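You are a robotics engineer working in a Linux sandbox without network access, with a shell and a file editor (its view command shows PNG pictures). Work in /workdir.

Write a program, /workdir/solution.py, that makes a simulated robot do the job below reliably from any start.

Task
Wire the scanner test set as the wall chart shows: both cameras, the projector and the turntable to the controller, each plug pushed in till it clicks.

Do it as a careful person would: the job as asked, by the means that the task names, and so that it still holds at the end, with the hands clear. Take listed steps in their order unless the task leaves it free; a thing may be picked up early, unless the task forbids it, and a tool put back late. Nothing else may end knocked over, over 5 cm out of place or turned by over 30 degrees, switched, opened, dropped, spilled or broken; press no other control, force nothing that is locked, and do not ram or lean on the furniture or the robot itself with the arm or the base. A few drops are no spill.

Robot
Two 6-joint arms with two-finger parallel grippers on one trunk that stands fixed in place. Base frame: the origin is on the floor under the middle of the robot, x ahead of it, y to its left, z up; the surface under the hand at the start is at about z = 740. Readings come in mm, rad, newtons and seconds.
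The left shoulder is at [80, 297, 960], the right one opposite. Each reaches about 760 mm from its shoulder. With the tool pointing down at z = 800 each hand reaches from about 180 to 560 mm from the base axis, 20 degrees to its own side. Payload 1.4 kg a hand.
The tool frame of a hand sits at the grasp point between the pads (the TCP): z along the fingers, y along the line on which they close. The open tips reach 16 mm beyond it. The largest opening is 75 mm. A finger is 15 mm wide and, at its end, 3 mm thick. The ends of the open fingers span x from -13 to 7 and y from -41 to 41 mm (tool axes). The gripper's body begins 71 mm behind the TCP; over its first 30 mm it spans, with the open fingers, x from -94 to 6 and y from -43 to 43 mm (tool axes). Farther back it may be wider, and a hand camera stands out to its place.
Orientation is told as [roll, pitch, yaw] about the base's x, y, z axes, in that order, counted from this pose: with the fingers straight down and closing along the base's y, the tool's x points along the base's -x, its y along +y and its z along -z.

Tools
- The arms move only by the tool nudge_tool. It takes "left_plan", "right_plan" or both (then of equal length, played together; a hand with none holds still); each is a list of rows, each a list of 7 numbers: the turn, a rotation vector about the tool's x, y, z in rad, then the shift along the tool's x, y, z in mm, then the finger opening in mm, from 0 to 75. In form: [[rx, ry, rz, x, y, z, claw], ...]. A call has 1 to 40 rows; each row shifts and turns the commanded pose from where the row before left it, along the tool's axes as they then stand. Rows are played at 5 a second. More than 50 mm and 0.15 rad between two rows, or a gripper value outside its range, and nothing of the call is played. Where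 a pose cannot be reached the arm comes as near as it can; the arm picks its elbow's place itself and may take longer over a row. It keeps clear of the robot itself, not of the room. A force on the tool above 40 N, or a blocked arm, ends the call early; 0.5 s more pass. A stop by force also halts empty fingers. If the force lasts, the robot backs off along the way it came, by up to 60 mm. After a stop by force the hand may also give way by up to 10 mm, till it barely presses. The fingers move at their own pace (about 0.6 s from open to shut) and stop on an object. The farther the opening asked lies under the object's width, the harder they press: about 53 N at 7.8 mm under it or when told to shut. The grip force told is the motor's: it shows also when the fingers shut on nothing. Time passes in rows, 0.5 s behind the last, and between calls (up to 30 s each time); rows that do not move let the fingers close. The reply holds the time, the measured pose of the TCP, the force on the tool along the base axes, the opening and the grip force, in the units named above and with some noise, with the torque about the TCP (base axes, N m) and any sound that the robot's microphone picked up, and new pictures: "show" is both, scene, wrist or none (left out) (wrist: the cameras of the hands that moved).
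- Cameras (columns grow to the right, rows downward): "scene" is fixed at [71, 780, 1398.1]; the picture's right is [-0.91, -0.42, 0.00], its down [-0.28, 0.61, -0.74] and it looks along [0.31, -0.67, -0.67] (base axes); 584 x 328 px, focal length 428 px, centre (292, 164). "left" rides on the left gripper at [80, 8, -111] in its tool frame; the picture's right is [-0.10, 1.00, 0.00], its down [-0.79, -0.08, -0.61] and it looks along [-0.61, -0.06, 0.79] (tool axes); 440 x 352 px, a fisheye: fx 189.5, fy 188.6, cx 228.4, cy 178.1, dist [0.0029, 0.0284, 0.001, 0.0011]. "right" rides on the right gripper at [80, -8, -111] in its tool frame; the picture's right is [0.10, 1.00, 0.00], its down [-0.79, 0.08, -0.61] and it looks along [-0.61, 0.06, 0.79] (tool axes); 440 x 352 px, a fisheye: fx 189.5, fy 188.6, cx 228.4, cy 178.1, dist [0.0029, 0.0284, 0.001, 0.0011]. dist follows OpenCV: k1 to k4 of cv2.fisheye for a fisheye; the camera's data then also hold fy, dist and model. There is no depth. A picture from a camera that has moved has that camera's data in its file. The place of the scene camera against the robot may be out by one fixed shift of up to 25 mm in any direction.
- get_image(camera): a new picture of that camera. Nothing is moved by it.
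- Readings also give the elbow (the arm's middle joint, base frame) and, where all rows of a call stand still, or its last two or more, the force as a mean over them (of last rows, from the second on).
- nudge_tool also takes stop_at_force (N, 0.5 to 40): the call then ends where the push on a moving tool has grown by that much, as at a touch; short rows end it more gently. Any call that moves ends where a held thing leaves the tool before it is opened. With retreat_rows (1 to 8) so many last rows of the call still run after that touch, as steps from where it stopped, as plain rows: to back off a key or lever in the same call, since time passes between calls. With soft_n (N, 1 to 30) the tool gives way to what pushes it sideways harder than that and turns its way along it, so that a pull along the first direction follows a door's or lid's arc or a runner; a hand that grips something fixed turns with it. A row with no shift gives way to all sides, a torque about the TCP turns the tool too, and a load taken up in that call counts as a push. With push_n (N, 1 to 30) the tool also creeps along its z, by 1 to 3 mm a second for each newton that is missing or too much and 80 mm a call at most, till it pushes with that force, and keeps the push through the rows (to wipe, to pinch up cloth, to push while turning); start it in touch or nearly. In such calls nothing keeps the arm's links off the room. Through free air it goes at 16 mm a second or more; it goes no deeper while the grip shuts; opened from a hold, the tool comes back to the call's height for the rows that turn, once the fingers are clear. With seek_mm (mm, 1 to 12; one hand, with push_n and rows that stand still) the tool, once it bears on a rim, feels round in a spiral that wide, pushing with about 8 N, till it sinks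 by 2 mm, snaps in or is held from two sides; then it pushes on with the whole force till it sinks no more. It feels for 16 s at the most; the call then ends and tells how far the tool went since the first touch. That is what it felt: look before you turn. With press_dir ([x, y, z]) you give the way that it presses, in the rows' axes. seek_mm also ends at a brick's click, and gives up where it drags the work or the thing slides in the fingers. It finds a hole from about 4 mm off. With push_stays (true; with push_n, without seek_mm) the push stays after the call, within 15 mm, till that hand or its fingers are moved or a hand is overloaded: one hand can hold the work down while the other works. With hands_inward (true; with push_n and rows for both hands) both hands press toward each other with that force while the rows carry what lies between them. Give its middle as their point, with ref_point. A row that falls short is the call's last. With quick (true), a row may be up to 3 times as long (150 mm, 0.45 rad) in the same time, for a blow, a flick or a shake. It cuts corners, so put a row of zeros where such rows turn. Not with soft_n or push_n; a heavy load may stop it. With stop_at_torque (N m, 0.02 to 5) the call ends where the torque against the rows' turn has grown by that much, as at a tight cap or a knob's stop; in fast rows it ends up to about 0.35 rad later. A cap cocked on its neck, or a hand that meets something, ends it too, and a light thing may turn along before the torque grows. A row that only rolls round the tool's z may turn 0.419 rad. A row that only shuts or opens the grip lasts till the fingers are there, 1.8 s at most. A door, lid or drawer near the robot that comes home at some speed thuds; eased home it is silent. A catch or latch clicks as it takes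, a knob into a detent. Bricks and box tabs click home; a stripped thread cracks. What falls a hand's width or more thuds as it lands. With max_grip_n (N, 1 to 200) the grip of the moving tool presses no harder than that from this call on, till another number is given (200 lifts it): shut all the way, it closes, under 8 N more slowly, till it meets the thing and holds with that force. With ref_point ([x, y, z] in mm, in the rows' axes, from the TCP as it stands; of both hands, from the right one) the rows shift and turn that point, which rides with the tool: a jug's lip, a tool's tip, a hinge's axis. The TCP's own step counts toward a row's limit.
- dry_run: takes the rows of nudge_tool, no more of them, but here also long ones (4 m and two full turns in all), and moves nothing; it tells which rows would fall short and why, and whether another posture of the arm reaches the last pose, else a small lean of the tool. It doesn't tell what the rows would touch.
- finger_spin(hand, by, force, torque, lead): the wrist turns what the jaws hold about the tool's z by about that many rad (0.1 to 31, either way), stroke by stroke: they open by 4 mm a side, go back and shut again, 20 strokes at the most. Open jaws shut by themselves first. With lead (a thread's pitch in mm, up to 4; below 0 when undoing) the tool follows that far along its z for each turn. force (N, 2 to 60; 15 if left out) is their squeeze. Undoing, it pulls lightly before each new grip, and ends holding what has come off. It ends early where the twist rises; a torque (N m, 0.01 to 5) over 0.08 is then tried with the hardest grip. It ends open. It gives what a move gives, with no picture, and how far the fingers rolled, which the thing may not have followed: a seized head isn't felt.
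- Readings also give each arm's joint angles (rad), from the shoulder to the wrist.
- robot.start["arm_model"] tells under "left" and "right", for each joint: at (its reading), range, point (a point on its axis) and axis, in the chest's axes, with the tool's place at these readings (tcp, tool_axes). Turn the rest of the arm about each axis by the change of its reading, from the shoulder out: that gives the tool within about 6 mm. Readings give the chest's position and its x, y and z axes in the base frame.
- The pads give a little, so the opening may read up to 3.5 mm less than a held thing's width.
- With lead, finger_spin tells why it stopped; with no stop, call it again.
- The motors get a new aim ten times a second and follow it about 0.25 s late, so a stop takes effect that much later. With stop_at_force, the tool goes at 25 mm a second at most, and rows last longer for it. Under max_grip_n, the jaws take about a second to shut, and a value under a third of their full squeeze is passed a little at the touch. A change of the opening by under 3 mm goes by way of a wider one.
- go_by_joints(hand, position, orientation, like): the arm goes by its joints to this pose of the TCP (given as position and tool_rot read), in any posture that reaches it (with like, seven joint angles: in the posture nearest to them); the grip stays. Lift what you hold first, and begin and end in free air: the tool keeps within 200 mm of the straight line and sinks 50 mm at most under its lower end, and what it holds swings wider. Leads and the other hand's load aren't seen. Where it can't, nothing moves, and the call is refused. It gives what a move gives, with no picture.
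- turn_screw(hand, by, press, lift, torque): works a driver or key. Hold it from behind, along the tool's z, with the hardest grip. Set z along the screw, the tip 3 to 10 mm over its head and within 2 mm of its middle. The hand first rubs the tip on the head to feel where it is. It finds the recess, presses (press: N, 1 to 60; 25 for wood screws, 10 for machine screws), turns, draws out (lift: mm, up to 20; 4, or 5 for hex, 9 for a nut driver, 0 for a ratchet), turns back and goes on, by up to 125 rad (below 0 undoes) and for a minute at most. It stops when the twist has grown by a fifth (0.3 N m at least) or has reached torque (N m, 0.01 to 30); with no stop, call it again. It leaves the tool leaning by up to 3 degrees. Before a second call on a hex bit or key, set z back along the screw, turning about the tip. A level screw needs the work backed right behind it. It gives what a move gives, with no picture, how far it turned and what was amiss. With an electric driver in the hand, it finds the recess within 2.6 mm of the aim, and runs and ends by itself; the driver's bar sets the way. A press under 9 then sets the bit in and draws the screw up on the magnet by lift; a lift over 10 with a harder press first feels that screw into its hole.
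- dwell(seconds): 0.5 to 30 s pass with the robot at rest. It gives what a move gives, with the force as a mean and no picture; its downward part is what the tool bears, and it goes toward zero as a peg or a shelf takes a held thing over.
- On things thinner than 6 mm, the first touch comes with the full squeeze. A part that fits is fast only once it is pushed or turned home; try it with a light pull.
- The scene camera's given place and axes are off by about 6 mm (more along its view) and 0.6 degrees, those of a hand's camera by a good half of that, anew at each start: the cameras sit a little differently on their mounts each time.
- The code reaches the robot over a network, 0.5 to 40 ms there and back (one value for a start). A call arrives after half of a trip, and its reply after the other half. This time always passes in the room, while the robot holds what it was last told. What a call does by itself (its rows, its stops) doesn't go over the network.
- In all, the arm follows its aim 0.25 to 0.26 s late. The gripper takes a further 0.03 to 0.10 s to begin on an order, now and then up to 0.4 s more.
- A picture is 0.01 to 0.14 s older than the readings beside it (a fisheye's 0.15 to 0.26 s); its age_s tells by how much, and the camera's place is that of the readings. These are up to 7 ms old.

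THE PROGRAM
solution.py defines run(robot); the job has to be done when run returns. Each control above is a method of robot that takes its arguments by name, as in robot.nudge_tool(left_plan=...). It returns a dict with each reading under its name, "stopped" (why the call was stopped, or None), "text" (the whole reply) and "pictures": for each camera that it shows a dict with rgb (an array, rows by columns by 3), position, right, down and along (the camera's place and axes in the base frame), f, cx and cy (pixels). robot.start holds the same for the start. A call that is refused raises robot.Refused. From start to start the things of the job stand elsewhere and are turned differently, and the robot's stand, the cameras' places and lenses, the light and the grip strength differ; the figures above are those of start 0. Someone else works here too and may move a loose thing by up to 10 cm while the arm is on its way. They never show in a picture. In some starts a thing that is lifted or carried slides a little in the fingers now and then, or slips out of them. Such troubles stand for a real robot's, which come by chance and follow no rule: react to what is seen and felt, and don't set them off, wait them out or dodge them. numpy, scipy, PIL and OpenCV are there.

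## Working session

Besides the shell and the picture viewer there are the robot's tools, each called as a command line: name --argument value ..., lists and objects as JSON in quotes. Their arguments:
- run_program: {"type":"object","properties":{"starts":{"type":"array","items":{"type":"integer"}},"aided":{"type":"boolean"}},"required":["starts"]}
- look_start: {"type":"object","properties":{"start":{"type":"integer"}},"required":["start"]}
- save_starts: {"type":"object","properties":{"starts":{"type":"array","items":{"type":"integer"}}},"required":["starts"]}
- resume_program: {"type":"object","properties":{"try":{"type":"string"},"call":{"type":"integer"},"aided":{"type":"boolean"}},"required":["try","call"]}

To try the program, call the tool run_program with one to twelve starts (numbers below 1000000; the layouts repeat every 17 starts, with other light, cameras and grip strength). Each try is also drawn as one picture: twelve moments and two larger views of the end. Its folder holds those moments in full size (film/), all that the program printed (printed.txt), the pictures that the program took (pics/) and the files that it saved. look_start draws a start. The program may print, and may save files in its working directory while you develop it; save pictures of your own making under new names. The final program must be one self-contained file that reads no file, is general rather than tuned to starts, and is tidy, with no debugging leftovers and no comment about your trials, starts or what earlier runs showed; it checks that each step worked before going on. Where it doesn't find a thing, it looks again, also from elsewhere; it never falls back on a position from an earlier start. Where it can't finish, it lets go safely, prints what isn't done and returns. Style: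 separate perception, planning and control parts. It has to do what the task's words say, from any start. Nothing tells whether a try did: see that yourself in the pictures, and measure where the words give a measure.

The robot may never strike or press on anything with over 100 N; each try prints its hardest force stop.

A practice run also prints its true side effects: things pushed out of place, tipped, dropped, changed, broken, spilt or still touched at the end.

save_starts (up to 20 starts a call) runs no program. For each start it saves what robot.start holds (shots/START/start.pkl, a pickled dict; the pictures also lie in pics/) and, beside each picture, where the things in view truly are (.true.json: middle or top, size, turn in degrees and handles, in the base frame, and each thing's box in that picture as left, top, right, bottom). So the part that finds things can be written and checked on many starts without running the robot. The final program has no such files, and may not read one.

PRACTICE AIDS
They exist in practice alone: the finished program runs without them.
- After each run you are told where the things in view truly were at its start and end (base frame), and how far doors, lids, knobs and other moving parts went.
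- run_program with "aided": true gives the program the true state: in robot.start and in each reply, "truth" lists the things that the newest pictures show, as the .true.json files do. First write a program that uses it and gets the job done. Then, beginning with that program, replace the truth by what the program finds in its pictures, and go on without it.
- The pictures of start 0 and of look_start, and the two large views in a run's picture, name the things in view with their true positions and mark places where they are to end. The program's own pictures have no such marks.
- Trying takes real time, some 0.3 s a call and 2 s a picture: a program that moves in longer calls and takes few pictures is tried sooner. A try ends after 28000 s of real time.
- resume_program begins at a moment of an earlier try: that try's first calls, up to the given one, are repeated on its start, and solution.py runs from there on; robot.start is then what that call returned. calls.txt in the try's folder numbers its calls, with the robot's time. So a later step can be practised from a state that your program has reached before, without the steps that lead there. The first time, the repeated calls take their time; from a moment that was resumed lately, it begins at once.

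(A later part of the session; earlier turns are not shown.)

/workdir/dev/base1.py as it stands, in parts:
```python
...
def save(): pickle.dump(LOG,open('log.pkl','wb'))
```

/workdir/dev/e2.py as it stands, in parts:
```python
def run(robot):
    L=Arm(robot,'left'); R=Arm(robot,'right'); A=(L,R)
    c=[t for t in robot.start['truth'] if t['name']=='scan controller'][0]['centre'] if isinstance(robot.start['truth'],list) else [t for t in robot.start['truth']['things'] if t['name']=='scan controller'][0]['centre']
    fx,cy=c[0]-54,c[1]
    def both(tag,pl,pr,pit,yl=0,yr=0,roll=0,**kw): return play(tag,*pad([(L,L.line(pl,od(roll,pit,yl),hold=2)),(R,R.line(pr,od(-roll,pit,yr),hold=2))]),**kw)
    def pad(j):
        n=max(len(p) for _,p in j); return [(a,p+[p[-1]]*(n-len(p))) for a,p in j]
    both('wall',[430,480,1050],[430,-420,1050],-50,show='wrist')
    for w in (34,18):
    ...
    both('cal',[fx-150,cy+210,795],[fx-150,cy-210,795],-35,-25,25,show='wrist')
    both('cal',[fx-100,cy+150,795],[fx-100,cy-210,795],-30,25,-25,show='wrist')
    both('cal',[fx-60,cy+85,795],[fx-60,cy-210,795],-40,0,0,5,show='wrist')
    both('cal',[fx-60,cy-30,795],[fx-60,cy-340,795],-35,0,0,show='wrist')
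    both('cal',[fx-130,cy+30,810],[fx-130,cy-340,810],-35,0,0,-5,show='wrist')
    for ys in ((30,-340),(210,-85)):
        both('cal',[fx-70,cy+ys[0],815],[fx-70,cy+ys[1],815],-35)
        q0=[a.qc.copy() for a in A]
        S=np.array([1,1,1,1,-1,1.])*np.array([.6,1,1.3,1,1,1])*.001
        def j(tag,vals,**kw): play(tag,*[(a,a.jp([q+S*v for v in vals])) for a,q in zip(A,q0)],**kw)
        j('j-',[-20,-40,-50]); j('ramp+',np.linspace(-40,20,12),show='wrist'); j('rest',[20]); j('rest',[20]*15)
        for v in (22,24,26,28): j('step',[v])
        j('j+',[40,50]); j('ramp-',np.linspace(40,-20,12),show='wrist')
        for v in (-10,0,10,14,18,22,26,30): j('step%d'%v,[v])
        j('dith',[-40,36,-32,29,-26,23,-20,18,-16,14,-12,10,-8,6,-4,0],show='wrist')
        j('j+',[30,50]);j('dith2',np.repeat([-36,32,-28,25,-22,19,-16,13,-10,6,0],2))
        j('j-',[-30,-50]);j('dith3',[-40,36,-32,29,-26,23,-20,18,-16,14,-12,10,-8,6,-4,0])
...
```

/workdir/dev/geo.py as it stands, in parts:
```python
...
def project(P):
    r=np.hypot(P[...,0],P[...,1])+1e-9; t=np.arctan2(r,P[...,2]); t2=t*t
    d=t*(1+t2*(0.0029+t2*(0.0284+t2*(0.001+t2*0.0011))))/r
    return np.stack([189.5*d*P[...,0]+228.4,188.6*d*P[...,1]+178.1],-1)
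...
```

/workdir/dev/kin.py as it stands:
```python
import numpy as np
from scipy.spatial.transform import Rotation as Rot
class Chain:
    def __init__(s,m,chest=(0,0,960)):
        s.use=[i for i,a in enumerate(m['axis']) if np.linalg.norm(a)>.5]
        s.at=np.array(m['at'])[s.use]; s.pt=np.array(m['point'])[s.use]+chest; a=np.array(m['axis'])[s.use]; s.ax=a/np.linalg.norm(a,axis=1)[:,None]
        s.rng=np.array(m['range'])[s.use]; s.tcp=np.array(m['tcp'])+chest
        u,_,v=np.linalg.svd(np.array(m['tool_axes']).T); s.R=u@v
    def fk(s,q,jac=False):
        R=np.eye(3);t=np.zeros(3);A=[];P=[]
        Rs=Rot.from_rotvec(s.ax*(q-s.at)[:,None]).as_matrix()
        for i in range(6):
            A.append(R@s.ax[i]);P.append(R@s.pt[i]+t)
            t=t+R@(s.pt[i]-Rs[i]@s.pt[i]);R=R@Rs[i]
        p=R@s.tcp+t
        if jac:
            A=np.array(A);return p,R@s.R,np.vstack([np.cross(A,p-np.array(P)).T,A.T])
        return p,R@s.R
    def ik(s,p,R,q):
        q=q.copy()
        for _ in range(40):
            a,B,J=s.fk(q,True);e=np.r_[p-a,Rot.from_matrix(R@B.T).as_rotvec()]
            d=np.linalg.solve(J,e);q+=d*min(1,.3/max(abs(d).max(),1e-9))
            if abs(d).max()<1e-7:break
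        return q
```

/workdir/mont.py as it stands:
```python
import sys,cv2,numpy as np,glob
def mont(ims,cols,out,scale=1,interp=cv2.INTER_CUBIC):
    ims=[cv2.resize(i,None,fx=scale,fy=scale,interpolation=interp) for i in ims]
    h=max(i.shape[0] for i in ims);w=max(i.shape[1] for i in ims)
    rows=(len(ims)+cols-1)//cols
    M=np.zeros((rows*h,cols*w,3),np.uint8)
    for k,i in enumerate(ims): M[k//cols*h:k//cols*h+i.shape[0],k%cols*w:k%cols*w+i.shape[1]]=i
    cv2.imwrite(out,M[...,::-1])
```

```bash
cd /workdir; grep -v cal runs/003_start7/printed.txt | grep " l " | sed 's/\[[^]]*\] err//' | cut -c1-110 | head -22
python3 - <<'E'
import re
s=open('dev/base1.py').read()
s+='''
import traceback,builtins
_f=open('log.txt','w')
def print(*a): builtins.print(*a,file=_f,flush=True)
def run(robot):
    try: main(robot)
    except Exception: builtins.print(traceback.format_exc()[-600:])
    save()
'''
open('dev/base1.py','w').write(s)
s=open('dev/e2.py').read().replace('def run(','def main(').replace('S=np.array([1,1,1,1,-1,1.])','S=np.array([1,1,-1,1,-1,1.])').replace('[.6,1,1.3,1,1,1]','[.6,1,1.2,.9,.8,.8]')
open('dev/e2.py','w').write(s)
E
cat dev/kin.py dev/base1.py dev/e2.py > solution.py
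```

```text
wall l 3.4  [-7.4 -4.2 -6.7] dq [  3.8 -11.3  20.5  19.4  16.9  14.6] F [-3.2, -4.1, -2.8] w 75.0  
wall l 5.5  [-6.4 -4.1 -5.6] dq [  3.9 -11.1  17.9  18.4  13.7  10.9] F [-3.6, -4.1, -4.3] w 33.5  
wall l 7.5  [-6.2 -3.8 -5.2] dq [  3.7 -10.7  16.8  17.3  14.   10.9] F [-1.8, -2.6, -2.8] w 17.6  
j- l 29.5  [-14.8   3.9 -20.9] dq [  7.   23.6  25.9  15.9 -20.4  16.6] F [-0.2, -0.5, -3.2] w 75.0  
ramp+ l 32.7  [12.5 -3.1 13. ] dq [ -7.6 -19.3 -14.6 -15.   18.5 -11.5] F [0.3, 0.4, 3.0] w 75.0  
rest l 33.4  [11.9 -2.6 13.1] dq [ -7.4 -19.8 -14.5 -11.6  18.8 -10.1] F [0.6, 0.8, 1.3] w 75.0  
rest l 37.0  [11.4 -2.5 12.7] dq [ -6.5 -19.  -13.3 -11.9  19.2  -9.6] F [0.1, 1.0, 2.2] w 75.0  
step l 37.9  [11.8 -2.1 12.8] dq [ -7.2 -20.4 -11.7 -14.   20.8 -11.4] F [1.7, -0.6, 1.7] w 75.0  
step l 38.6  [10.1 -0.9 10.4] dq [ -8.4 -18.5  -6.  -15.9  16.1 -13.3] F [-0.9, 0.9, 2.0] w 75.0  
step l 39.4  [11.3 -1.7 11.5] dq [ -9.2 -20.1  -8.6 -16.   15.5 -12.5] F [0.4, 1.5, 2.0] w 75.0  
step l 40.2  [11.6 -1.5 11.8] dq [-10.2 -22.4  -5.4 -20.1  15.7 -12.6] F [0.5, 1.6, 2.1] w 75.0  
j+ l 41.3  [14.4 -3.9 12.3] dq [-10.4 -20.7 -13.7 -19.4  17.2 -13.8] F [1.4, 0.9, 2.1] w 75.0  
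ramp- l 44.4  [-13.2   4.6 -19. ] dq [  4.3  29.5  14.8  19.5 -19.9  14.5] F [-0.9, -1.0, -3.1] w 75.0  
step-10 l 45.1  [-4.6  1.9 -9.2] dq [ 1.7 19.2  2.1  5.7 -6.1  1.7] F [2.5, -2.5, -2.3] w 75.0  
step0 l 45.9  [ 3.7 -0.2 -0.1] dq [-3.7  8.2 -9.5 -4.1  3.7 -7.8] F [3.4, -2.4, -1.3] w 75.0  
step10 l 46.6  [10.4 -2.1  6.8] dq [ -8.   -1.  -18.8 -12.1  11.5 -17.4] F [1.9, -1.6, 0.2] w 75.0  
step14 l 47.4  [9.9 0.1 6.3] dq [ -9.3  -5.4  -9.  -16.4  15.9 -15.4] F [1.5, -0.3, 0.1] w 75.0  
step18 l 48.2  [11.5 -1.4  8.6] dq [ -8.6  -9.  -12.3 -18.1  17.7 -12.6] F [2.2, 0.0, 1.7] w 75.0  
step22 l 48.9  [12.3 -1.5 10.2] dq [-10.8 -13.5 -12.3 -17.6  15.2 -15.3] F [1.3, 0.5, 2.6] w 75.0  
step26 l 49.9  [12.6 -2.5 11.2] dq [-11.4 -17.5 -11.  -19.9  10.6 -17.4] F [-0.5, 0.8, 1.4] w 75.0  
step30 l 50.6  [14.3 -4.3 12.8] dq [ -9.9 -17.7 -15.4 -23.2  15.2 -14.5] F [1.2, 1.0, 2.9] w 75.0  
```

run_program --starts '[11]' --aided true

```text
start 11: the program ran to its end; ended at 125 s after 70 calls; force stops 0; side effects: none; picture: runs/004_start11/film.png
truly, at the start (base frame, mm): green data lead middle [316.0, 276.0, 743.0]; green data plug middle [394.0, 99.0, 748.0], turned -97.0 degrees; green data plug middle [433.0, 429.0, 748.0], turned -97.0 degrees; grey trigger lead middle [364.0, 212.0, 744.0]; grey trigger plug middle [446.0, 167.0, 748.0], turned -72.0 degrees; grey trigger plug middle [403.0, 296.0, 748.0], turned -72.0 degrees; red drive lead middle [362.0, -76.0, 744.0]; red drive plug middle [416.0, 0.0, 748.0], turned -82.0 degrees; red drive plug middle [434.0, -134.0, 748.0], turned -82.0 degrees; green data lead middle [336.0, -117.0, 743.0]; green data plug middle [419.0, 57.0, 748.0], turned -85.0 degrees; green data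 plug middle [449.0, -274.0, 748.0], turned -85.0 degrees; fringe projector middle [570.0, 284.0, 795.0], turned -97.0 degrees; scan controller middle [561.0, 65.0, 784.0], turned -92.0 degrees; small turntable middle [557.0, -136.0, 787.0], turned -85.0 degrees; red camera middle [573.0, 421.0, 795.0], turned -90.0 degrees
truly, at the end (base frame, mm): green data lead middle [316.0, 276.0, 743.0]; green data plug middle [394.0, 99.0, 748.0], turned -97.0 degrees; green data plug middle [433.0, 429.0, 748.0], turned -97.0 degrees; grey trigger lead middle [364.0, 212.0, 744.0]; grey trigger plug middle [446.0, 167.0, 748.0], turned -72.0 degrees; grey trigger plug middle [403.0, 296.0, 748.0], turned -72.0 degrees; red drive lead middle [363.0, -77.0, 744.0]; red drive plug middle [419.0, -10.0, 748.0], turned -91.0 degrees; red drive plug middle [434.0, -134.0, 748.0], turned -82.0 degrees; green data lead middle [336.0, -117.0, 743.0]; green data plug middle [419.0, 57.0, 748.0], turned -85.0 degrees; green data plug middle [449.0, -274.0, 748.0], turned -85.0 degrees; fringe projector middle [570.0, 284.0, 795.0], turned -97.0 degrees; scan controller middle [561.0, 65.0, 784.0], turned -92.0 degrees; small turntable middle [557.0, -136.0, 787.0], turned -85.0 degrees; red camera middle [573.0, 421.0, 795.0], turned -90.0 degrees
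```

```bash
cd /workdir; for s in l r; do grep -v "cal\|wall" runs/004_start11/log.txt | grep " $s " | sed 's/\[[^]]*\] err//; s/ F .*//; s/ [lr] [0-9.]* //' | tail -23 | awk '{printf "%-75s\n",$0}' > /tmp/$s.txt; done; paste /tmp/l.txt /tmp/r.txt
```

```text
step [-1.7  6.7  2.7] dq [-11.3 -20.7  24.3 -20.3   9.4 -15.5]             	step [ 2.5 -5.4  5.2] dq [ -6.2 -21.2  21.2 -16.1  14.6 -12.4]             
step [-2.4  6.2  1.1] dq [ -8.6 -18.1  26.6 -22.4  12.  -13.3]             	step [ 2.7 -6.   4.8] dq [ -7.  -21.8  23.7 -18.2  16.   -9.5]             
step [-2.5  7.   1.5] dq [ -9.8 -20.2  28.9 -24.2  13.6 -14.9]             	step [ 2.6 -6.   5. ] dq [ -8.1 -23.8  25.9 -20.1  12.5 -12.5]             
j+ [-1.9  7.5  2.4] dq [ -9.  -21.7  26.9 -21.2  18.8 -17.4]               	j+ [ 3.8 -7.   4.6] dq [-10.8 -25.3  31.7 -28.8  12.3 -16.4]               
ramp- [-4.3 -5.  -6.1] dq [  7.7  18.1  -9.8  24.1 -10.3  17.4]            	ramp- [ -6.6   2.6 -12.1] dq [  3.9  32.6 -17.7  25.4 -24.8  11.7]         
step-10 [-5.4 -0.6 -5. ] dq [ 0.6  8.4  2.4 14.2 -2.9  8. ]                	step-10 [-4.  -1.2 -9.9] dq [ -2.3  22.8  -5.9  12.2 -16.4   2.5]          
step0 [-6.5  2.1 -3.9] dq [-2.1 -0.7 13.8  4.9  4.2  0.3]                  	step0 [-3.1 -3.8 -8.2] dq [-4.7 13.2  6.2  2.  -8.9 -5.4]                  
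step10 [-7.6  4.7 -3.2] dq [-5.5 -9.8 25.4 -4.1 10.3 -7.3]                 	step10 [-1.5 -7.4 -6. ] dq [ -9.2   3.1  17.2  -5.8  -0.6 -12.3]           
step14 [-7.5  6.2 -2.2] dq [ -7.8 -14.3  29.4  -7.8  13.5  -9.7]           	step14 [-1.5 -8.2 -5.3] dq [ -8.8  -0.8  22.1  -9.6   2.6 -15.4]           
step18 [-5.3  6.9 -0.1] dq [-10.4 -18.   27.4 -11.3  11.5 -13.1]           	step18 [ 2.  -7.1 -1.6] dq [-10.9  -4.5  16.2 -12.9   5.6 -14.9]           
step22 [-5.6  8.3  0.4] dq [-12.1 -21.4  31.2 -14.4  14.8 -16.2]           	step22 [ 1.5 -6.4 -0.6] dq [ -8.1  -7.9  19.6 -15.2   8.9 -14.6]           
step26 [-1.8  8.9  2.7] dq [-14.3 -21.1  24.2 -18.3  14.1 -19.4]           	step26 [ 2.6 -5.5  2.1] dq [ -7.9 -11.6  15.9 -13.5  11.1 -11.1]           
step30 [-2.1  8.4  2.2] dq [-13.2 -21.2  26.8 -21.8  12.7 -20.8]           	step30 [ 2.4 -7.1  2.5] dq [ -9.8 -15.5  20.7 -14.5  11.9 -12.5]           
dith [-4.1  0.4 -4.3] dq [-1.4  6.6  7.1  1.  -2.   1.7]                   	dith [-2.4 -1.7 -6.1] dq [-2.8 12.9 -1.7  7.2 -9.1 -0.1]                   
j+ [-0.5  8.5  3.6] dq [-12.8 -23.8  27.1 -26.1  14.  -23.1]               	j+ [ 4.3 -4.9  7.7] dq [ -7.9 -28.4  26.1 -25.5  13.8 -16.3]               
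dith2 [-2.5  1.6 -1.3] dq [-3.  -1.8  7.4 -0.8  1.6  0.2]                  	dith2 [-1.  -3.2 -3.4] dq [-4.8  3.9  4.4  2.6 -3.1 -4.1]                  
j- [-4.6 -3.7 -5.9] dq [  0.8  15.5  -8.3  25.3 -17.   15.5]               	j- [ -6.2   1.2 -13.1] dq [  1.1  32.9 -15.1  25.9 -24.1  13.8]            
dith3 [0.1 3.8 2.4] dq [ -5.8 -10.6   7.9  -7.4   7.4 -10.1]               	dith3 [ 3.5 -1.7  3.1] dq [-6.2 -5.6 -0.4 -4.7  3.5 -5.2]                  
j- [-5.8 -4.6 -7.5] dq [  3.4  18.3  -5.9  25.  -16.8  17.7]               	j- [ -7.2  -0.7 -15.1] dq [ -0.3  33.3  -7.7  21.3 -25.5   7.4]            
fast+ [-1.2  6.7  2.4] dq [ -8.2 -18.6  23.2 -21.9  15.9 -19.7]            	fast+ [ 4.5 -5.1  6.3] dq [ -8.7 -23.1  22.3 -24.6  12.9 -16.2]            
j+ [-1.2  7.5  3.7] dq [ -9.  -25.2  28.  -24.4  18.9 -17.6]               	j+ [ 5.6 -5.7  6.9] dq [-10.6 -22.7  17.1 -17.   14.  -17.5]               
fast- [-5.8 -4.6 -7.1] dq [  4.6  18.2  -8.   27.9 -15.4  17.7]            	fast- [ -5.8   1.  -13.2] dq [  1.5  36.7 -21.1  30.2 -20.9  13.6]         
slow+ [-1.4  8.   1.9] dq [-12.  -18.5  24.2 -21.   15.7 -14.4]            	slow+ [ 4.1 -6.7  4.7] dq [-11.4 -20.2  21.  -16.9  11.6 -11.7]            
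```

```bash
cd /workdir; cat > dev/data.py <<'E'
import json,glob,pickle,cv2,numpy as np
def truth(i):
    th={}
    for c in ['scene','left','right']:
        for t in json.load(open(f'/workdir/shots/{i%17}/pics/000_{c}.true.json'))['things']: th[(t['name'],tuple(t.get('centre',[0])))]=t
    return list(th.values())
NAMES=['red camera','fringe projector','scan controller','small turntable','black camera']
def devs(i):
    T={t['name']:t for t in truth(i)}
    return np.array([[*T[n]['centre'][:2],T[n]['yaw']+90] if n in T else [np.nan]*3 for n in NAMES])
def pics(run):
    out=[]
    for f in sorted(glob.glob(f'/workdir/runs/{run}/pics/*.json')):
        if 'scene' in f or 'true' in f: continue
        p=json.load(open(f));p['rgb']=cv2.imread(f[:-4]+'png')[...,::-1].copy();p['n']=int(f.split('/')[-1].split('_')[0]);p['side']=f.split('_')[-1][:-5]
        out.append(p)
    return out
E
cd dev; python3 -c "
from data import *
import sys; sys.path.insert(0,'..')
from mont import mont
P=pics('004_start11');print([(p['n'],p['side'][0]) for p in P])
Q=pics('003_start7');print(len(Q))
mont([p['rgb'][::-1,::-1] for p in P[2:10]+Q[6:10]],4,'../v/a.png')
"
```

```text
[(0, 'l'), (0, 'r'), (1, 'l'), (1, 'r'), (2, 'l'), (2, 'r'), (4, 'l'), (4, 'r'), (5, 'l'), (5, 'r'), (7, 'l'), (7, 'r'), (8, 'l'), (8, 'r'), (9, 'l'), (9, 'r'), (11, 'l'), (11, 'r'), (12, 'l'), (12, 'r'), (13, 'l'), (13, 'r'), (15, 'l'), (15, 'r'), (16, 'l'), (16, 'r'), (20, 'l'), (20, 'r'), (29, 'l'), (29, 'r'), (40, 'l'), (40, 'r'), (56, 'l'), (56, 'r'), (66, 'l'), (66, 'r'), (77, 'l'), (77, 'r')]
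30
```

View /workdir/v/a.png

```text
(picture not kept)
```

```bash
cd /workdir; ls . dev runs; cd dev; python3 -c "
from data import *
import sys; sys.path.insert(0,'..')
from mont import mont
P=pics('004_start11');Q=pics('003_start1')
mont([p['rgb'][::-1,::-1][20:220,70:350] for p in (P[2],Q[3],P[6],Q[7])],2,'../v/a.png',3)
"
```

```text
.:
dev
mont.py
pics
runs
shots
solution.py
start0
tr.py
v

dev:
base0.py
base1.py
data.py
e1.py
e2.py
g1.pkl
g1.py
g2.pkl
g2.py
geo.py
k1.py
kin.py

runs:
002_start0
003_start1
003_start7
004_start11
```

View /workdir/v/a.png

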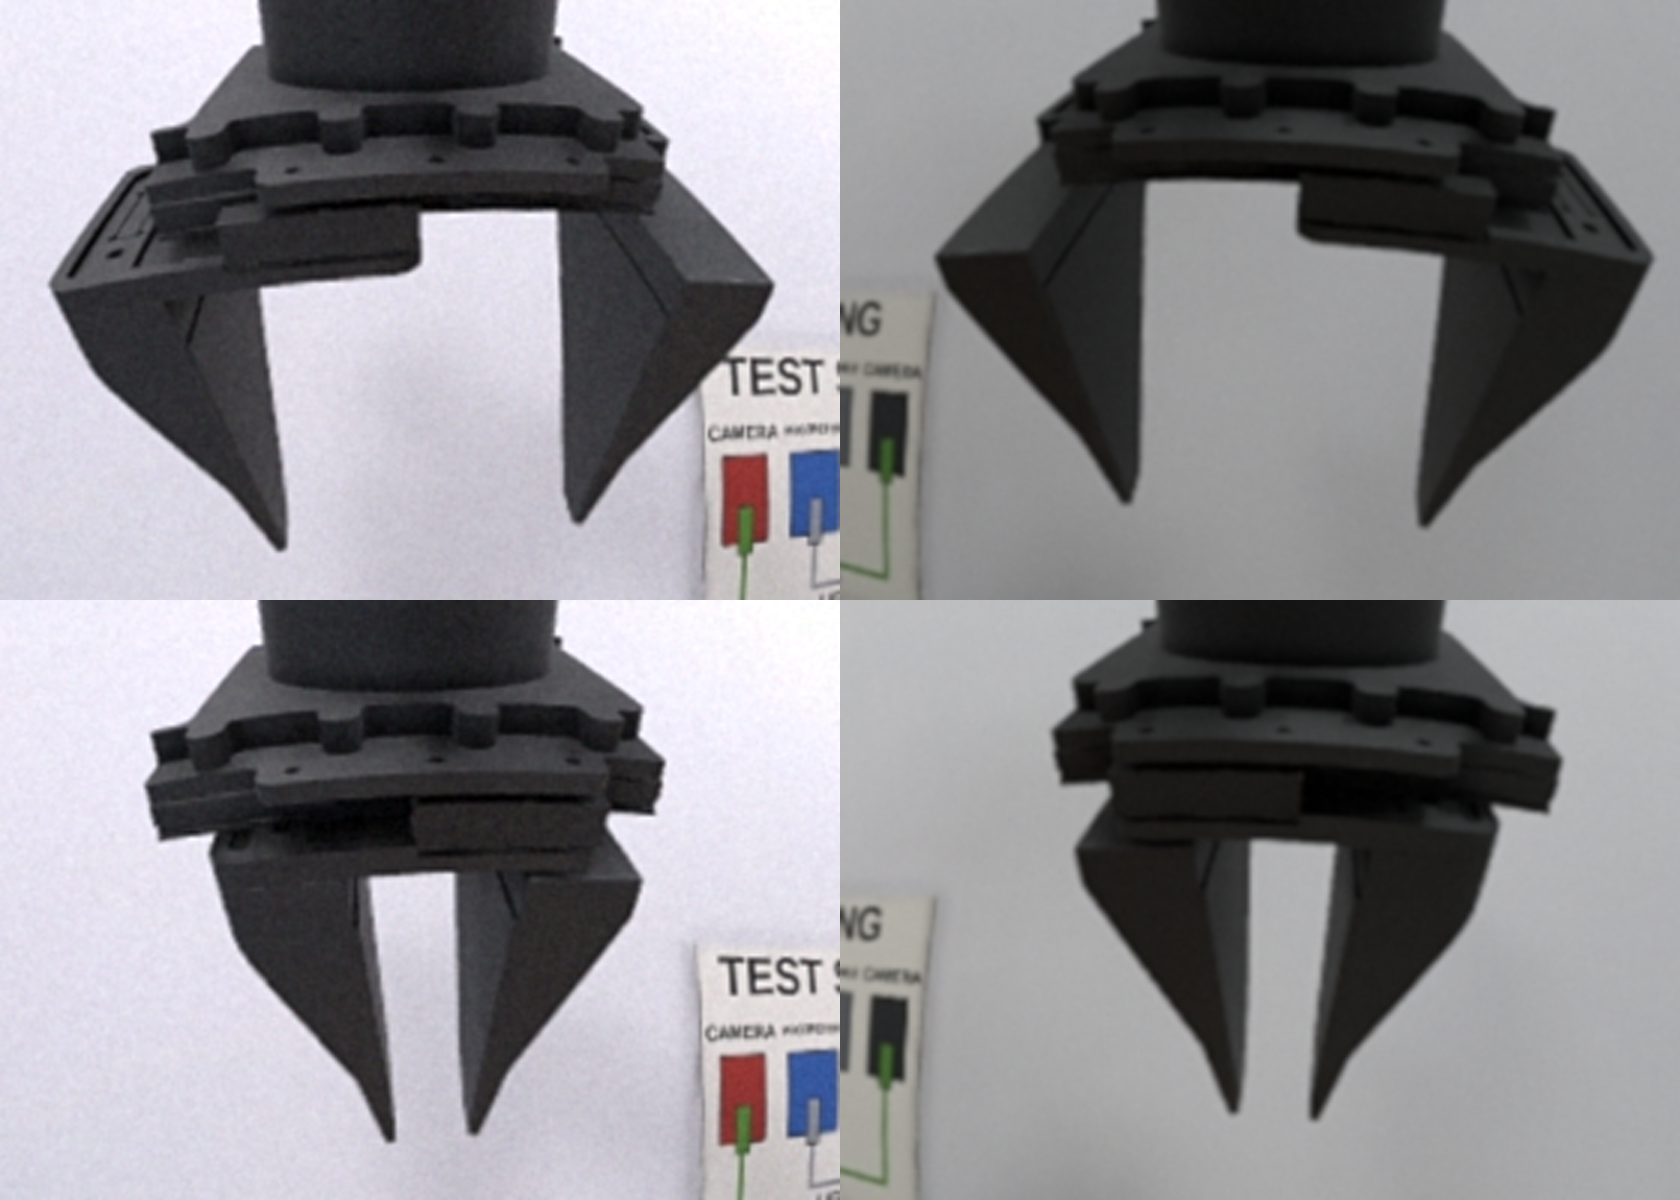

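```bash
cd /workdir; mkdir -p src; cat > src/10_geometry.py <<'E'
import itertools

import cv2
import numpy as np
from scipy.spatial.transform import Rotation


# ============================================================================
# Geometry. Poses are 4 x 4 matrices in mm; a twist is [shift (3), turn (3)].
# ============================================================================

def pose(shift=(0, 0, 0), turn=(0, 0, 0)):
    """Pose, or stack of poses, from shifts and rotation vectors."""
    shift, turn = np.broadcast_arrays(np.asarray(shift, float), np.asarray(turn, float))
    out = np.zeros(shift.shape[:-1] + (4, 4))
    out[..., :3, :3] = Rotation.from_rotvec(turn.copy()).as_matrix()
    out[..., :3, 3] = shift
    out[..., 3, 3] = 1
    return out


def pose_from_axes(origin, axes):
    u, _, v = np.linalg.svd(np.transpose(axes))
    out = pose(origin)
    out[:3, :3] = u @ v
    return out


inverse = np.linalg.inv


def carry(frame, points):
    """Points given in `frame`, in the axes that `frame` itself is given in."""
    return np.asarray(points) @ frame[:3, :3].T + frame[:3, 3]


def turn_of(frame):
    return Rotation.from_matrix(frame[:3, :3]).as_rotvec()


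def yaw_of(frame):
    return np.arctan2(frame[1, 0], frame[0, 0])


def moved(frame, twist):
    """`frame` shifted and turned about its own origin, along the outer axes."""
    twist = np.asarray(twist, float)
    out = pose(turn=twist[..., 3:]) @ frame
    out[..., :3, 3] = frame[:3, 3] + twist[..., :3]
    return out


def twist_between(start, end):
    return np.r_[end[:3, 3] - start[:3, 3], turn_of(end @ inverse(start))]


def unit(vectors):
    return vectors / (np.linalg.norm(vectors, axis=-1, keepdims=True) + 1e-12)


def span(half, step):
    return np.arange(-round(half / step), round(half / step) + 1) * step


def twist_grid(x=(0,), y=(0,), z=(0,), roll=(0,), pitch=(0,), yaw=(0,)):
    """Every combination of the given shifts (mm) and turns (degrees)."""
    grid = np.stack(np.meshgrid(x, y, z, roll, pitch, yaw), -1).reshape(-1, 6).astype(float)
    grid[:, 3:] = np.radians(grid[:, 3:])
    return grid

E
cat > dev/m1.py <<'E'
exec(open('/workdir/src/10_geometry.py').read())
from data import *; from geo import project,rays
from scipy.optimize import least_squares
np.set_printoptions(suppress=True,linewidth=200)
def silhouette(rgb):
    g=cv2.GaussianBlur(rgb.astype(np.float32).mean(2),(0,0),.6)
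    yy,xx=np.mgrid[:352,:440];inside=np.hypot(xx-228,yy-178)<200
    lo,hi=np.percentile(g[inside],[5,60]);thr=(lo+hi)/2
    big=cv2.resize(g,None,fx=4,fy=4,interpolation=cv2.INTER_CUBIC)
    m=((big<thr)&(cv2.resize(inside.astype(np.uint8),None,fx=4,fy=4)>0)).astype(np.uint8)
    m=cv2.morphologyEx(m,cv2.MORPH_OPEN,cv2.getStructuringElement(cv2.MORPH_ELLIPSE,(15,15)))
    n,lab,st,_=cv2.connectedComponentsWithStats(m);m=lab==1+st[1:,4].argmax()
    v,u=np.nonzero(m);uv=(np.c_[u,v]-1.5)/4;tips=[]
    low=uv[uv[:,1]<uv[:,1].min()+16];mid=(low[:,0].min()+low[:,0].max())/2
    for s in(-1,1):
        a=low[(low[:,0]-mid)*s>0];tips.append(a[a[:,1]<a[:,1].min()+2].mean(0))
    return m,np.array(tips)
if __name__=='__main__':
  for run,st in(('003_start1',1),('003_start7',7),('004_start11',11)):
    S=pickle.load(open(f'/workdir/shots/{st}/start.pkl','rb'));P=pics(run)
    for side in('left','right'):
        p=S['pictures'][side];T=pose(S[side+'_position']);T[:3,:3]=Rotation.from_euler('xyz',S[side+'_tool_rot']).as_matrix()@np.diag([-1,1,-1])
        M=inverse(T)@pose_from_axes(p['position'],[p['right'],p['down'],p['along']])
        tips=np.array([silhouette(p['rgb'])[1] for p in P if p['side']==side and 1<=p['n']<=4][:3])
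        w=np.array([75,33.7,17.7])
        def res(x): return (project(carry(inverse(M),np.array([[[x[0],x[1]+s*(ww/2+x[3]),x[2]] for s in(-1,1)] for ww in w])))-tips).ravel()
        o=least_squares(res,[0,0,15,1]);print(run,side,M[:3,3].round(1),np.degrees(turn_of(M)).round(2),o.x.round(2),o.fun.std().round(2))
        o=least_squares(lambda x:res([*x,1.3]),[0,0,15]);print('    ',o.x.round(2),o.fun.std().round(2))
E
cd dev; python3 m1.py
```

```text
003_start1 left [  80.7    7.7 -111.1] [-28.41 -31.34  91.79] [ 6.75 -0.05 17.74  2.16] 0.15
     [ 8.95  0.18 13.91] 0.39
003_start1 right [  79.4   -9.1 -110.7] [-30.56 -27.61  81.13] [ 1.28 -4.12 11.63  1.84] 0.26
     [ 2.73 -4.22  9.35] 0.34
003_start7 left [  80.3    7.9 -111.2] [-28.42 -31.38  91.84] [10.83  1.11  6.01  1.55] 0.17
     [11.45  1.17  4.96] 0.21
003_start7 right [  80.5   -6.7 -110.6] [-30.57 -27.72  81.18] [ 1.63  1.42 17.86  2.39] 0.31
     [ 4.56  1.12 13.1 ] 0.55
004_start11 left [  80.4    7.4 -110.7] [-28.38 -31.29  91.55] [ 7.25 -1.92 16.31  2.13] 0.21
     [ 9.35 -1.65 12.66] 0.41
004_start11 right [  79.1   -7.  -110.5] [-30.54 -27.62  80.94] [ 1.64 -1.27 20.12  2.19] 0.45
     [ 4.01 -1.44 16.13] 0.58
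```

```bash
cd /workdir; cat > src/20_models.py <<'E'

# ============================================================================
# The test set: shapes, colours and the wiring of the wall chart.
# A device's frame lies at the foot of its front face, x pointing into it.
# A plug's frame lies in the middle of its body, x pointing along its nose.
# ============================================================================

BENCH_Z = 740.0
BENCH_RGB = (150, 121, 88)
PLATE_RGB = (45, 42, 36)
SOCKET_Z = 40.0
FRAME_OUTER, FRAME_INNER = (17.0, 16.1), (13.6, 12.6)
FRAME_PROUD = 0.5
DEVICE_HEIGHT, DEVICE_DEPTH, DEVICE_ROUNDING = 80.0, 108.0, 2.5
FRAME_RGB = {"green": (75, 115, 38), "grey": (108, 106, 102), "red": (140, 38, 28)}


class Edges:
    """Sample points on a body's edges, with the colour step expected across them."""

    def __init__(self):
        self.rows = []

    def add(self, start, end, count, face, other, step, rounding=0.0, weight=1.0):
        """Edge between two face normals; a painted edge names its outward side twice."""
        along = unit(np.subtract(end, start))
        for point in np.linspace(start, end, count):
            self.rows.append(np.r_[point, along, face, other, step, rounding, weight])

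    def close(self):
        rows = np.array(self.rows)
        self.point, self.along, self.face, self.other, self.step = np.split(rows[:, :15], 5, axis=1)
        self.rounding, self.weight = rows[:, 15], rows[:, 16]
        return self

    def seen_from(self, eye):
        """Where the rounded edges appear from `eye`: points, outward directions, visibility."""
        corner = self.face + self.other
        axis = self.point - self.rounding[:, None] * corner
        sight = eye - axis
        front = (sight * self.face).sum(1) > 0, (sight * self.other).sum(1) > 0
        outline = front[0] ^ front[1]
        outward = unit(np.cross(self.along, sight))
        outward *= np.sign((outward * corner).sum(1))[:, None]
        outward = np.where(outline[:, None], outward, unit(corner))
        painted = self.rounding == 0
        return axis + self.rounding[:, None] * outward, outward, painted | outline


class Device:
    def __init__(self, name, width, rgb, sockets):
        self.name, self.width, self.rgb, self.sockets = name, width, rgb, sockets
        self.box = np.array([[0, -width / 2, 0], [DEVICE_DEPTH, width / 2, DEVICE_HEIGHT]])
        self.edges = self._edges()
        self.patches = self._patches()

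    def socket(self, label):
        return pose((0, self.sockets[label][0], SOCKET_Z))

    def _edges(self):
        edges, half = Edges(), self.width / 2
        edges.add((0, 5 - half, 0), (0, half - 5, 0), int(half / 1.5), (-1, 0, 0), (0, 0, -1),
                  np.subtract(BENCH_RGB, self.rgb), DEVICE_ROUNDING)
        for side in (-1, 1):
            edges.add((0, side * half, 5), (0, side * half, DEVICE_HEIGHT - 6), 22, (-1, 0, 0),
                      (0, side, 0), (0, 0, 0), DEVICE_ROUNDING)
        for y, colour in self.sockets.values():
            middle = np.array([-FRAME_PROUD, y, SOCKET_Z])
            for (a, b), step in ((FRAME_OUTER, np.subtract(self.rgb, FRAME_RGB[colour])),
                                 (FRAME_INNER, np.subtract(FRAME_RGB[colour], PLATE_RGB))):
                for side in (-1, 1):
                    edges.add(middle + (0, side * a, 2.5 - b), middle + (0, side * a, b - 2.5), 9,
                              (0, side, 0), (0, side, 0), step)
                    edges.add(middle + (0, 2.5 - a, side * b), middle + (0, a - 2.5, side * b), 11,
                              (0, 0, side), (0, 0, side), step)
        return edges.close()

    def _patches(self):
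        """Points on and around the front face, with their colours, for coarse searches."""
        half, patches = self.width / 2, []
        for y in np.linspace(4 - half, half - 4, int(half / 6)):
            patches += [(0, y, z, *self.rgb) for z in (4, 16, 76)]
            patches += [(-12, y, 0, *BENCH_RGB)]
        patches += [(0, y, z, *self.rgb) for y in (4 - half, half - 4) for z in (28, 40, 52, 64)]
        for y, colour in self.sockets.values():
            for a, b in itertools.product((-1, -.5, 0, .5, 1), repeat=2):
                if max(abs(a), abs(b)) == 1:
                    patches += [(0, y + 15.3 * a, SOCKET_Z + 14.3 * b, *FRAME_RGB[colour]),
                                (0, y + 9.5 * a, SOCKET_Z + 8.5 * b, *PLATE_RGB),
                                (0, y + 21 * a, SOCKET_Z + 19 * b, *self.rgb)]
        return np.array(patches, float)


DEVICES = {device.name: device for device in (
    Device("red camera", 85, (128, 32, 25), {"CAM A": (0, "green")}),
    Device("projector", 110, (42, 72, 132), {"LIGHT": (0, "grey")}),
    Device("controller", 240, (165, 161, 140), {"LIGHT": (84, "grey"), "CAM A": (28, "green"),
                                                "CAM B": (-28, "green"), "DRIVE": (-84, "red")}),
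    Device("turntable", 110, (76, 75, 76), {"DRIVE": (0, "red")}),
    Device("black camera", 85, (36, 35, 31), {"CAM B": (0, "green")}))}

E
cat > src/30_view.py <<'E'

# ============================================================================
# Perception
# ============================================================================

LENS_RADIUS = 208           # px; the fisheye's picture is black beyond it
FINGER_TIP = (4.0, 14.5)    # tool x and z of the finger corner that the camera sees
UNSEEN_COST = 0.3
WORST_COST = 0.5


def colour_features(rgb):
    """Two colour ratios and a little brightness, so that shade changes them only slightly."""
    logs = np.log(np.asarray(rgb, np.float32) + 8)
    return np.stack([logs[..., 0] - logs[..., 1], logs[..., 2] - logs[..., 1], 0.35 * logs.mean(-1)], -1)


def sample(image, pixels, method=cv2.INTER_LINEAR):
    flat = pixels.reshape(-1, 2).astype(np.float32)
    padded = np.zeros((len(flat) // 512 + 1, 512, 2), np.float32)
    padded.reshape(-1, 2)[:len(flat)] = flat
    values = cv2.remap(image, padded, None, method).reshape(padded.size // 2, -1)[:len(flat)]
    return values.reshape(pixels.shape[:-1] + image.shape[2:])


def disc(radius):
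    return cv2.getStructuringElement(cv2.MORPH_ELLIPSE, (2 * radius + 1,) * 2)


class Lens:
    def __init__(self, picture):
        self.focal = np.array([picture["f"], picture["fy"]])
        self.centre = np.array([picture["cx"], picture["cy"]])
        self.dist = [float(k) for k in picture["dist"]]
        rows, columns = np.indices(picture["rgb"].shape[:2])
        self.lit = np.hypot(columns - self.centre[0], rows - self.centre[1]) < LENS_RADIUS

    def project(self, points):
        radius = np.hypot(points[..., 0], points[..., 1]) + 1e-9
        angle = np.minimum(np.arctan2(radius, points[..., 2]), 1.7)
        a2, (k1, k2, k3, k4) = angle * angle, self.dist
        scale = angle * (1 + a2 * (k1 + a2 * (k2 + a2 * (k3 + a2 * k4)))) / radius
        return points[..., :2] * scale[..., None] * self.focal + self.centre


def gripper_outline(rgb, lens):
    """Mask of the dark gripper against the bare wall, and the pixels of its two tips."""
    grey = cv2.GaussianBlur(rgb.astype(np.float32).mean(2), (0, 0), 0.6)
    level = np.percentile(grey[lens.lit], [5, 60]).mean()
    fine = cv2.resize(np.where(lens.lit, grey, 255), None, fx=4, fy=4, interpolation=cv2.INTER_CUBIC)
    dark = cv2.morphologyEx((fine < level).astype(np.uint8), cv2.MORPH_OPEN, disc(7))
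    _, labels, stats, _ = cv2.connectedComponentsWithStats(dark)
    gripper = labels == 1 + stats[1:, cv2.CC_STAT_AREA].argmax()
    pixels = (np.argwhere(gripper)[:, ::-1] - 1.5) / 4
    ends = pixels[pixels[:, 1] < pixels[:, 1].min() + 16]
    first = ends[:, 0] < (ends[:, 0].min() + ends[:, 0].max()) / 2
    tips = [end[end[:, 1] < end[:, 1].min() + 2].mean(0) for end in (ends[first], ends[~first])]
    return gripper[2::4, 2::4], np.array(tips)


def behind_box(eye, points, frame, box):
    """Which points are hidden from `eye` by a box (two corners in `frame`)."""
    local = inverse(frame)
    eye = carry(local, eye)
    hits = (box[:, None, :] - eye) / (carry(local, points) - eye + 1e-9)
    near, far = hits.min(0).max(1), hits.max(0).min(1)
    return (near < far) & (near < 1) & (far > 0)


class View:
    """A hand camera's picture, with the best estimate of the camera's pose."""

    def __init__(self, rgb, lens, camera, gripper_mask):
        self.lens, self.camera = lens, camera
        hidden = cv2.dilate(gripper_mask.astype(np.uint8), disc(3)) > 0
        self.clear = (lens.lit & ~hidden).astype(np.float32)
        self.rgb = rgb.astype(np.float32)
        self.rgb *= BENCH_RGB / self._bench_colour()
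        self.features = colour_features(cv2.GaussianBlur(self.rgb, (0, 0), 0.7))

    def _bench_colour(self):
        """The wooden bench top serves as the reference for brightness and colour cast."""
        colours = cv2.blur(self.rgb, (3, 3))[self.clear > 0]
        red, blue = colour_features(colours)[:, :2].T
        wood = (red > 0.05) & (red < 0.45) & (blue < -0.17) & (blue > -0.6) & (colours[:, 1] > 50)
        return np.median(colours[wood], axis=0) if wood.sum() > 500 else np.float32(BENCH_RGB)

    def pixels(self, points):
        return self.lens.project(carry(inverse(self.camera), points))

    def costs(self, patches, in_camera, clear=None):
        """How badly coloured points match the picture, for each of many poses in the camera's axes."""
        clear = self.clear if clear is None else clear
        points, wanted = patches[:, :3].astype(np.float32), colour_features(patches[:, 3:])
        out = []
        for chunk in np.array_split(in_camera.astype(np.float32), len(in_camera) // 1000 + 1):
            pixels = self.lens.project(points @ chunk[:, :3, :3].transpose(0, 2, 1) + chunk[:, None, :3, 3])
            miss = np.minimum(np.linalg.norm(sample(self.features, pixels) - wanted, axis=-1), WORST_COST)
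            out.append(UNSEEN_COST + ((miss - UNSEEN_COST) * sample(clear, pixels)).mean(1))
        return np.concatenate(out)

    def match_edges(self, edges, frame, reach, blockers=(), clear=None):
        """Looks for a body's edges within `reach` pixels of where they are expected."""
        eye = self.camera[:3, 3]
        local, outward, visible = edges.seen_from(carry(inverse(frame), eye))
        points = carry(frame, local)
        pixels = self.pixels(points)
        tangent = self.pixels(carry(frame, local + 0.1 * edges.along)) - pixels
        normal = unit(tangent[:, ::-1] * (-1, 1))
        scale = ((self.pixels(carry(frame, local + 0.1 * outward)) - pixels) * normal).sum(1) * 10
        normal *= np.sign(scale)[:, None]
        visible = visible & (abs(scale) > 0.3) & (sample(self.clear if clear is None else clear, pixels) > 0.99)
        for blocker in blockers:
            visible &= ~behind_box(eye, points, *blocker)
        index = np.flatnonzero(visible)
        pixels, normal, step = pixels[index], normal[index], edges.step[index]

        offsets = span(reach + 0.5, 0.25)
        lines = pixels[:, None] + offsets[:, None] * normal[:, None]
        beside = unit(tangent[index])[:, None]
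        profile = sum(sample(self.rgb, lines + k * beside, cv2.INTER_CUBIC) for k in (-1, 0, 1)) / 3
        slope, offsets = profile[:, 4:] - profile[:, :-4], offsets[2:-2]
        strength = np.where(step.any(1)[:, None], (slope * unit(step)[:, None]).sum(2),
                            np.linalg.norm(slope, axis=2))
        rows = np.arange(len(index))
        peak = (strength * (1 - 0.3 * (offsets / reach) ** 2)).argmax(1)
        top = strength[rows, peak]
        crest = np.maximum(strength - 0.6 * top[:, None], 0) * (abs(offsets - offsets[peak, None]) < 1.3)
        shift = (crest * offsets).sum(1) / (crest.sum(1) + 1e-9)
        found = (top > 5) & (peak > 0) & (peak < len(offsets) - 1)
        return Matches(index[found], local[index][found], normal[found],
                       ((pixels * normal).sum(1) + shift)[found], top[found], abs(scale[index][found]), len(index))


class Matches:
    """Edge points of one body and the picture lines (normal . pixel = level) they were found on."""

    def __init__(self, index, local, normal, level, strength, scale, sought):
        self.index, self.local, self.normal, self.level = index, local, normal, level
        self.strength, self.scale, self.sought = strength, scale, sought

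    def linearise(self, view, frame):
        """Misses in pixels, and their change with a twist of the body and of the camera."""
        points = carry(frame, self.local)
        level = (view.pixels(points) * self.normal).sum(1)
        slope = np.stack([(view.pixels(points + step) * self.normal).sum(1) - level
                          for step in np.eye(3) * 0.01], 1) * 100
        body = np.c_[slope, np.cross(points - frame[:3, 3], slope)]
        camera = -np.c_[slope, np.cross(points - view.camera[:3, 3], slope)]
        return self.level - level, body, camera

E
cat > dev/lib.py <<'E'
import glob as _g
for _f in sorted(_g.glob('/workdir/src/*.py')): exec(compile(open(_f).read(),_f,'exec'))
import sys; sys.path[:0]=['/workdir','/workdir/dev']
from data import *; from mont import mont
np.set_printoptions(suppress=True,linewidth=200)
def readcam(p): return pose_from_axes(p['position'],[p['right'],p['down'],p['along']])
def devpose(d): return pose((d[0],d[1],740),(0,0,np.radians(d[2])))@pose((-54,0,0))
E
cat > dev/g3.py <<'E'
from lib import *
DV=list(DEVICES.values());ALL=[]
for run,st in(('002_start0',0),('003_start1',1),('003_start7',7),('004_start11',11)):
    P=pics(run);D=devs(st);lens=Lens(P[0])
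    if st==0: D[0]=511,469,-11
    known=~np.isnan(D[:,0]);F=[devpose(d) if k else None for d,k in zip(D,known)]
    V=[]
    for side in('left','right'):
        Q=[p for p in P if p['side']==side]
        mask=gripper_outline(Q[1]['rgb'],lens)[0] if st else np.max([p['rgb'].max(2) for p in Q],0)<85
        for p in Q[(4 if st else 1):]:
            v=View(p['rgb'],lens,readcam(p),mask);v.read=v.camera.copy();v.side=side;v.n=p['n']
            pt=np.vstack([np.c_[carry(f,d.patches[:,:3]),d.patches[:,3:]] for f,d in zip(F,DV) if f is not None])
            for g,k in((twist_grid(roll=span(6,2),pitch=span(8,1),yaw=span(6,1)),2),(twist_grid(span(8,8),span(8,8),span(8,8),span(1,1),span(2,1),span(2,1)),2)):
                C=moved(v.camera,g);c=v.costs(pt[::k],inverse(C));v.camera=C[c.argmin()]
            V.append(v)
    for i in range(5):
        if F[i] is None:
            v=(max if i==0 else min)(V,key=lambda v:v.camera[1,3]);C=moved(F[1 if i==0 else 3],twist_grid(span(50,5),span(200,3),yaw=span(12,4)))
            F[i]=C[v.costs(DV[i].patches,inverse(v.camera)@C).argmin()]
    n=15+6*len(V)
    for reach in(4,4,3,3,2,2,2):
        H=np.zeros((n,n));b=np.zeros(n);R=[]
        for i in range(5):
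            if known[i]:
                w=np.array([4,4,1/.005**2]);H[3*i:3*i+3,3*i:3*i+3]+=np.diag(w);b[3*i:3*i+3]+=w*twist_between(F[i],devpose(D[i]))[[0,1,5]]
        for k,v in enumerate(V):
            v.m=[];ci=15+6*k+np.arange(6);H[ci,ci]+=[.01]*3+[100]*3
            for i,d in enumerate(DV):
                m=v.match_edges(d.edges,F[i],reach,[(F[j],DV[j].box) for j in range(5) if j!=i]);v.m.append(m)
                r,Jb,Jc=m.linearise(v,F[i]);J=np.c_[Jb[:,[0,1,5]],Jc];w=4/(1+(r/(reach/5))**2);ix=np.r_[3*i:3*i+3,ci]
                H[np.ix_(ix,ix)]+=J.T@(J*w[:,None]);b[ix]+=J.T@(w*r);R.append(r)
        x=np.linalg.solve(H,b)
        for i in range(5): F[i]=moved(F[i],[x[3*i],x[3*i+1],0,0,0,x[3*i+2]])
        for k,v in enumerate(V): v.camera=moved(v.camera,x[15+6*k:21+6*k])
    print(run,len(V),np.median(abs(np.concatenate(R))).round(3),[ (twist_between(devpose(D[i]),F[i])[[0,1,5]]*[1,1,57.3]).round(1) for i in range(5) if known[i]])
    for v in V: del v.features
    ALL.append((run,st,V,F,D))
pickle.dump(ALL,open('g3.pkl','wb'))
E
cd dev; time python3 g3.py
```

```text
002_start0 23 0.281 [array([ 0.2, -2.5,  0.1]), array([-0.5, -2.7, -0.3]), array([ 0.9, -1.8, -0.1]), array([-0.8,  1.3, -0. ]), array([0.2, 5.7, 0.3])]
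003_start1 22 0.296 [array([ 0.3, -0.3,  0.7]), array([ 0.5, -0.1, -0.3]), array([-0.9,  0.2,  0.3]), array([0.1, 0.2, 0.5])]Traceback (most recent call last):
  File "/workdir/dev/g3.py", line 33, in <module>
    x=np.linalg.solve(H,b)
    r = gufunc(a, b, signature=signature)
    raise LinAlgError("Singular matrix")
numpy.linalg.LinAlgError: Singular matrix

real	0m9.857s
user	0m9.329s
sys	0m0.907s
```

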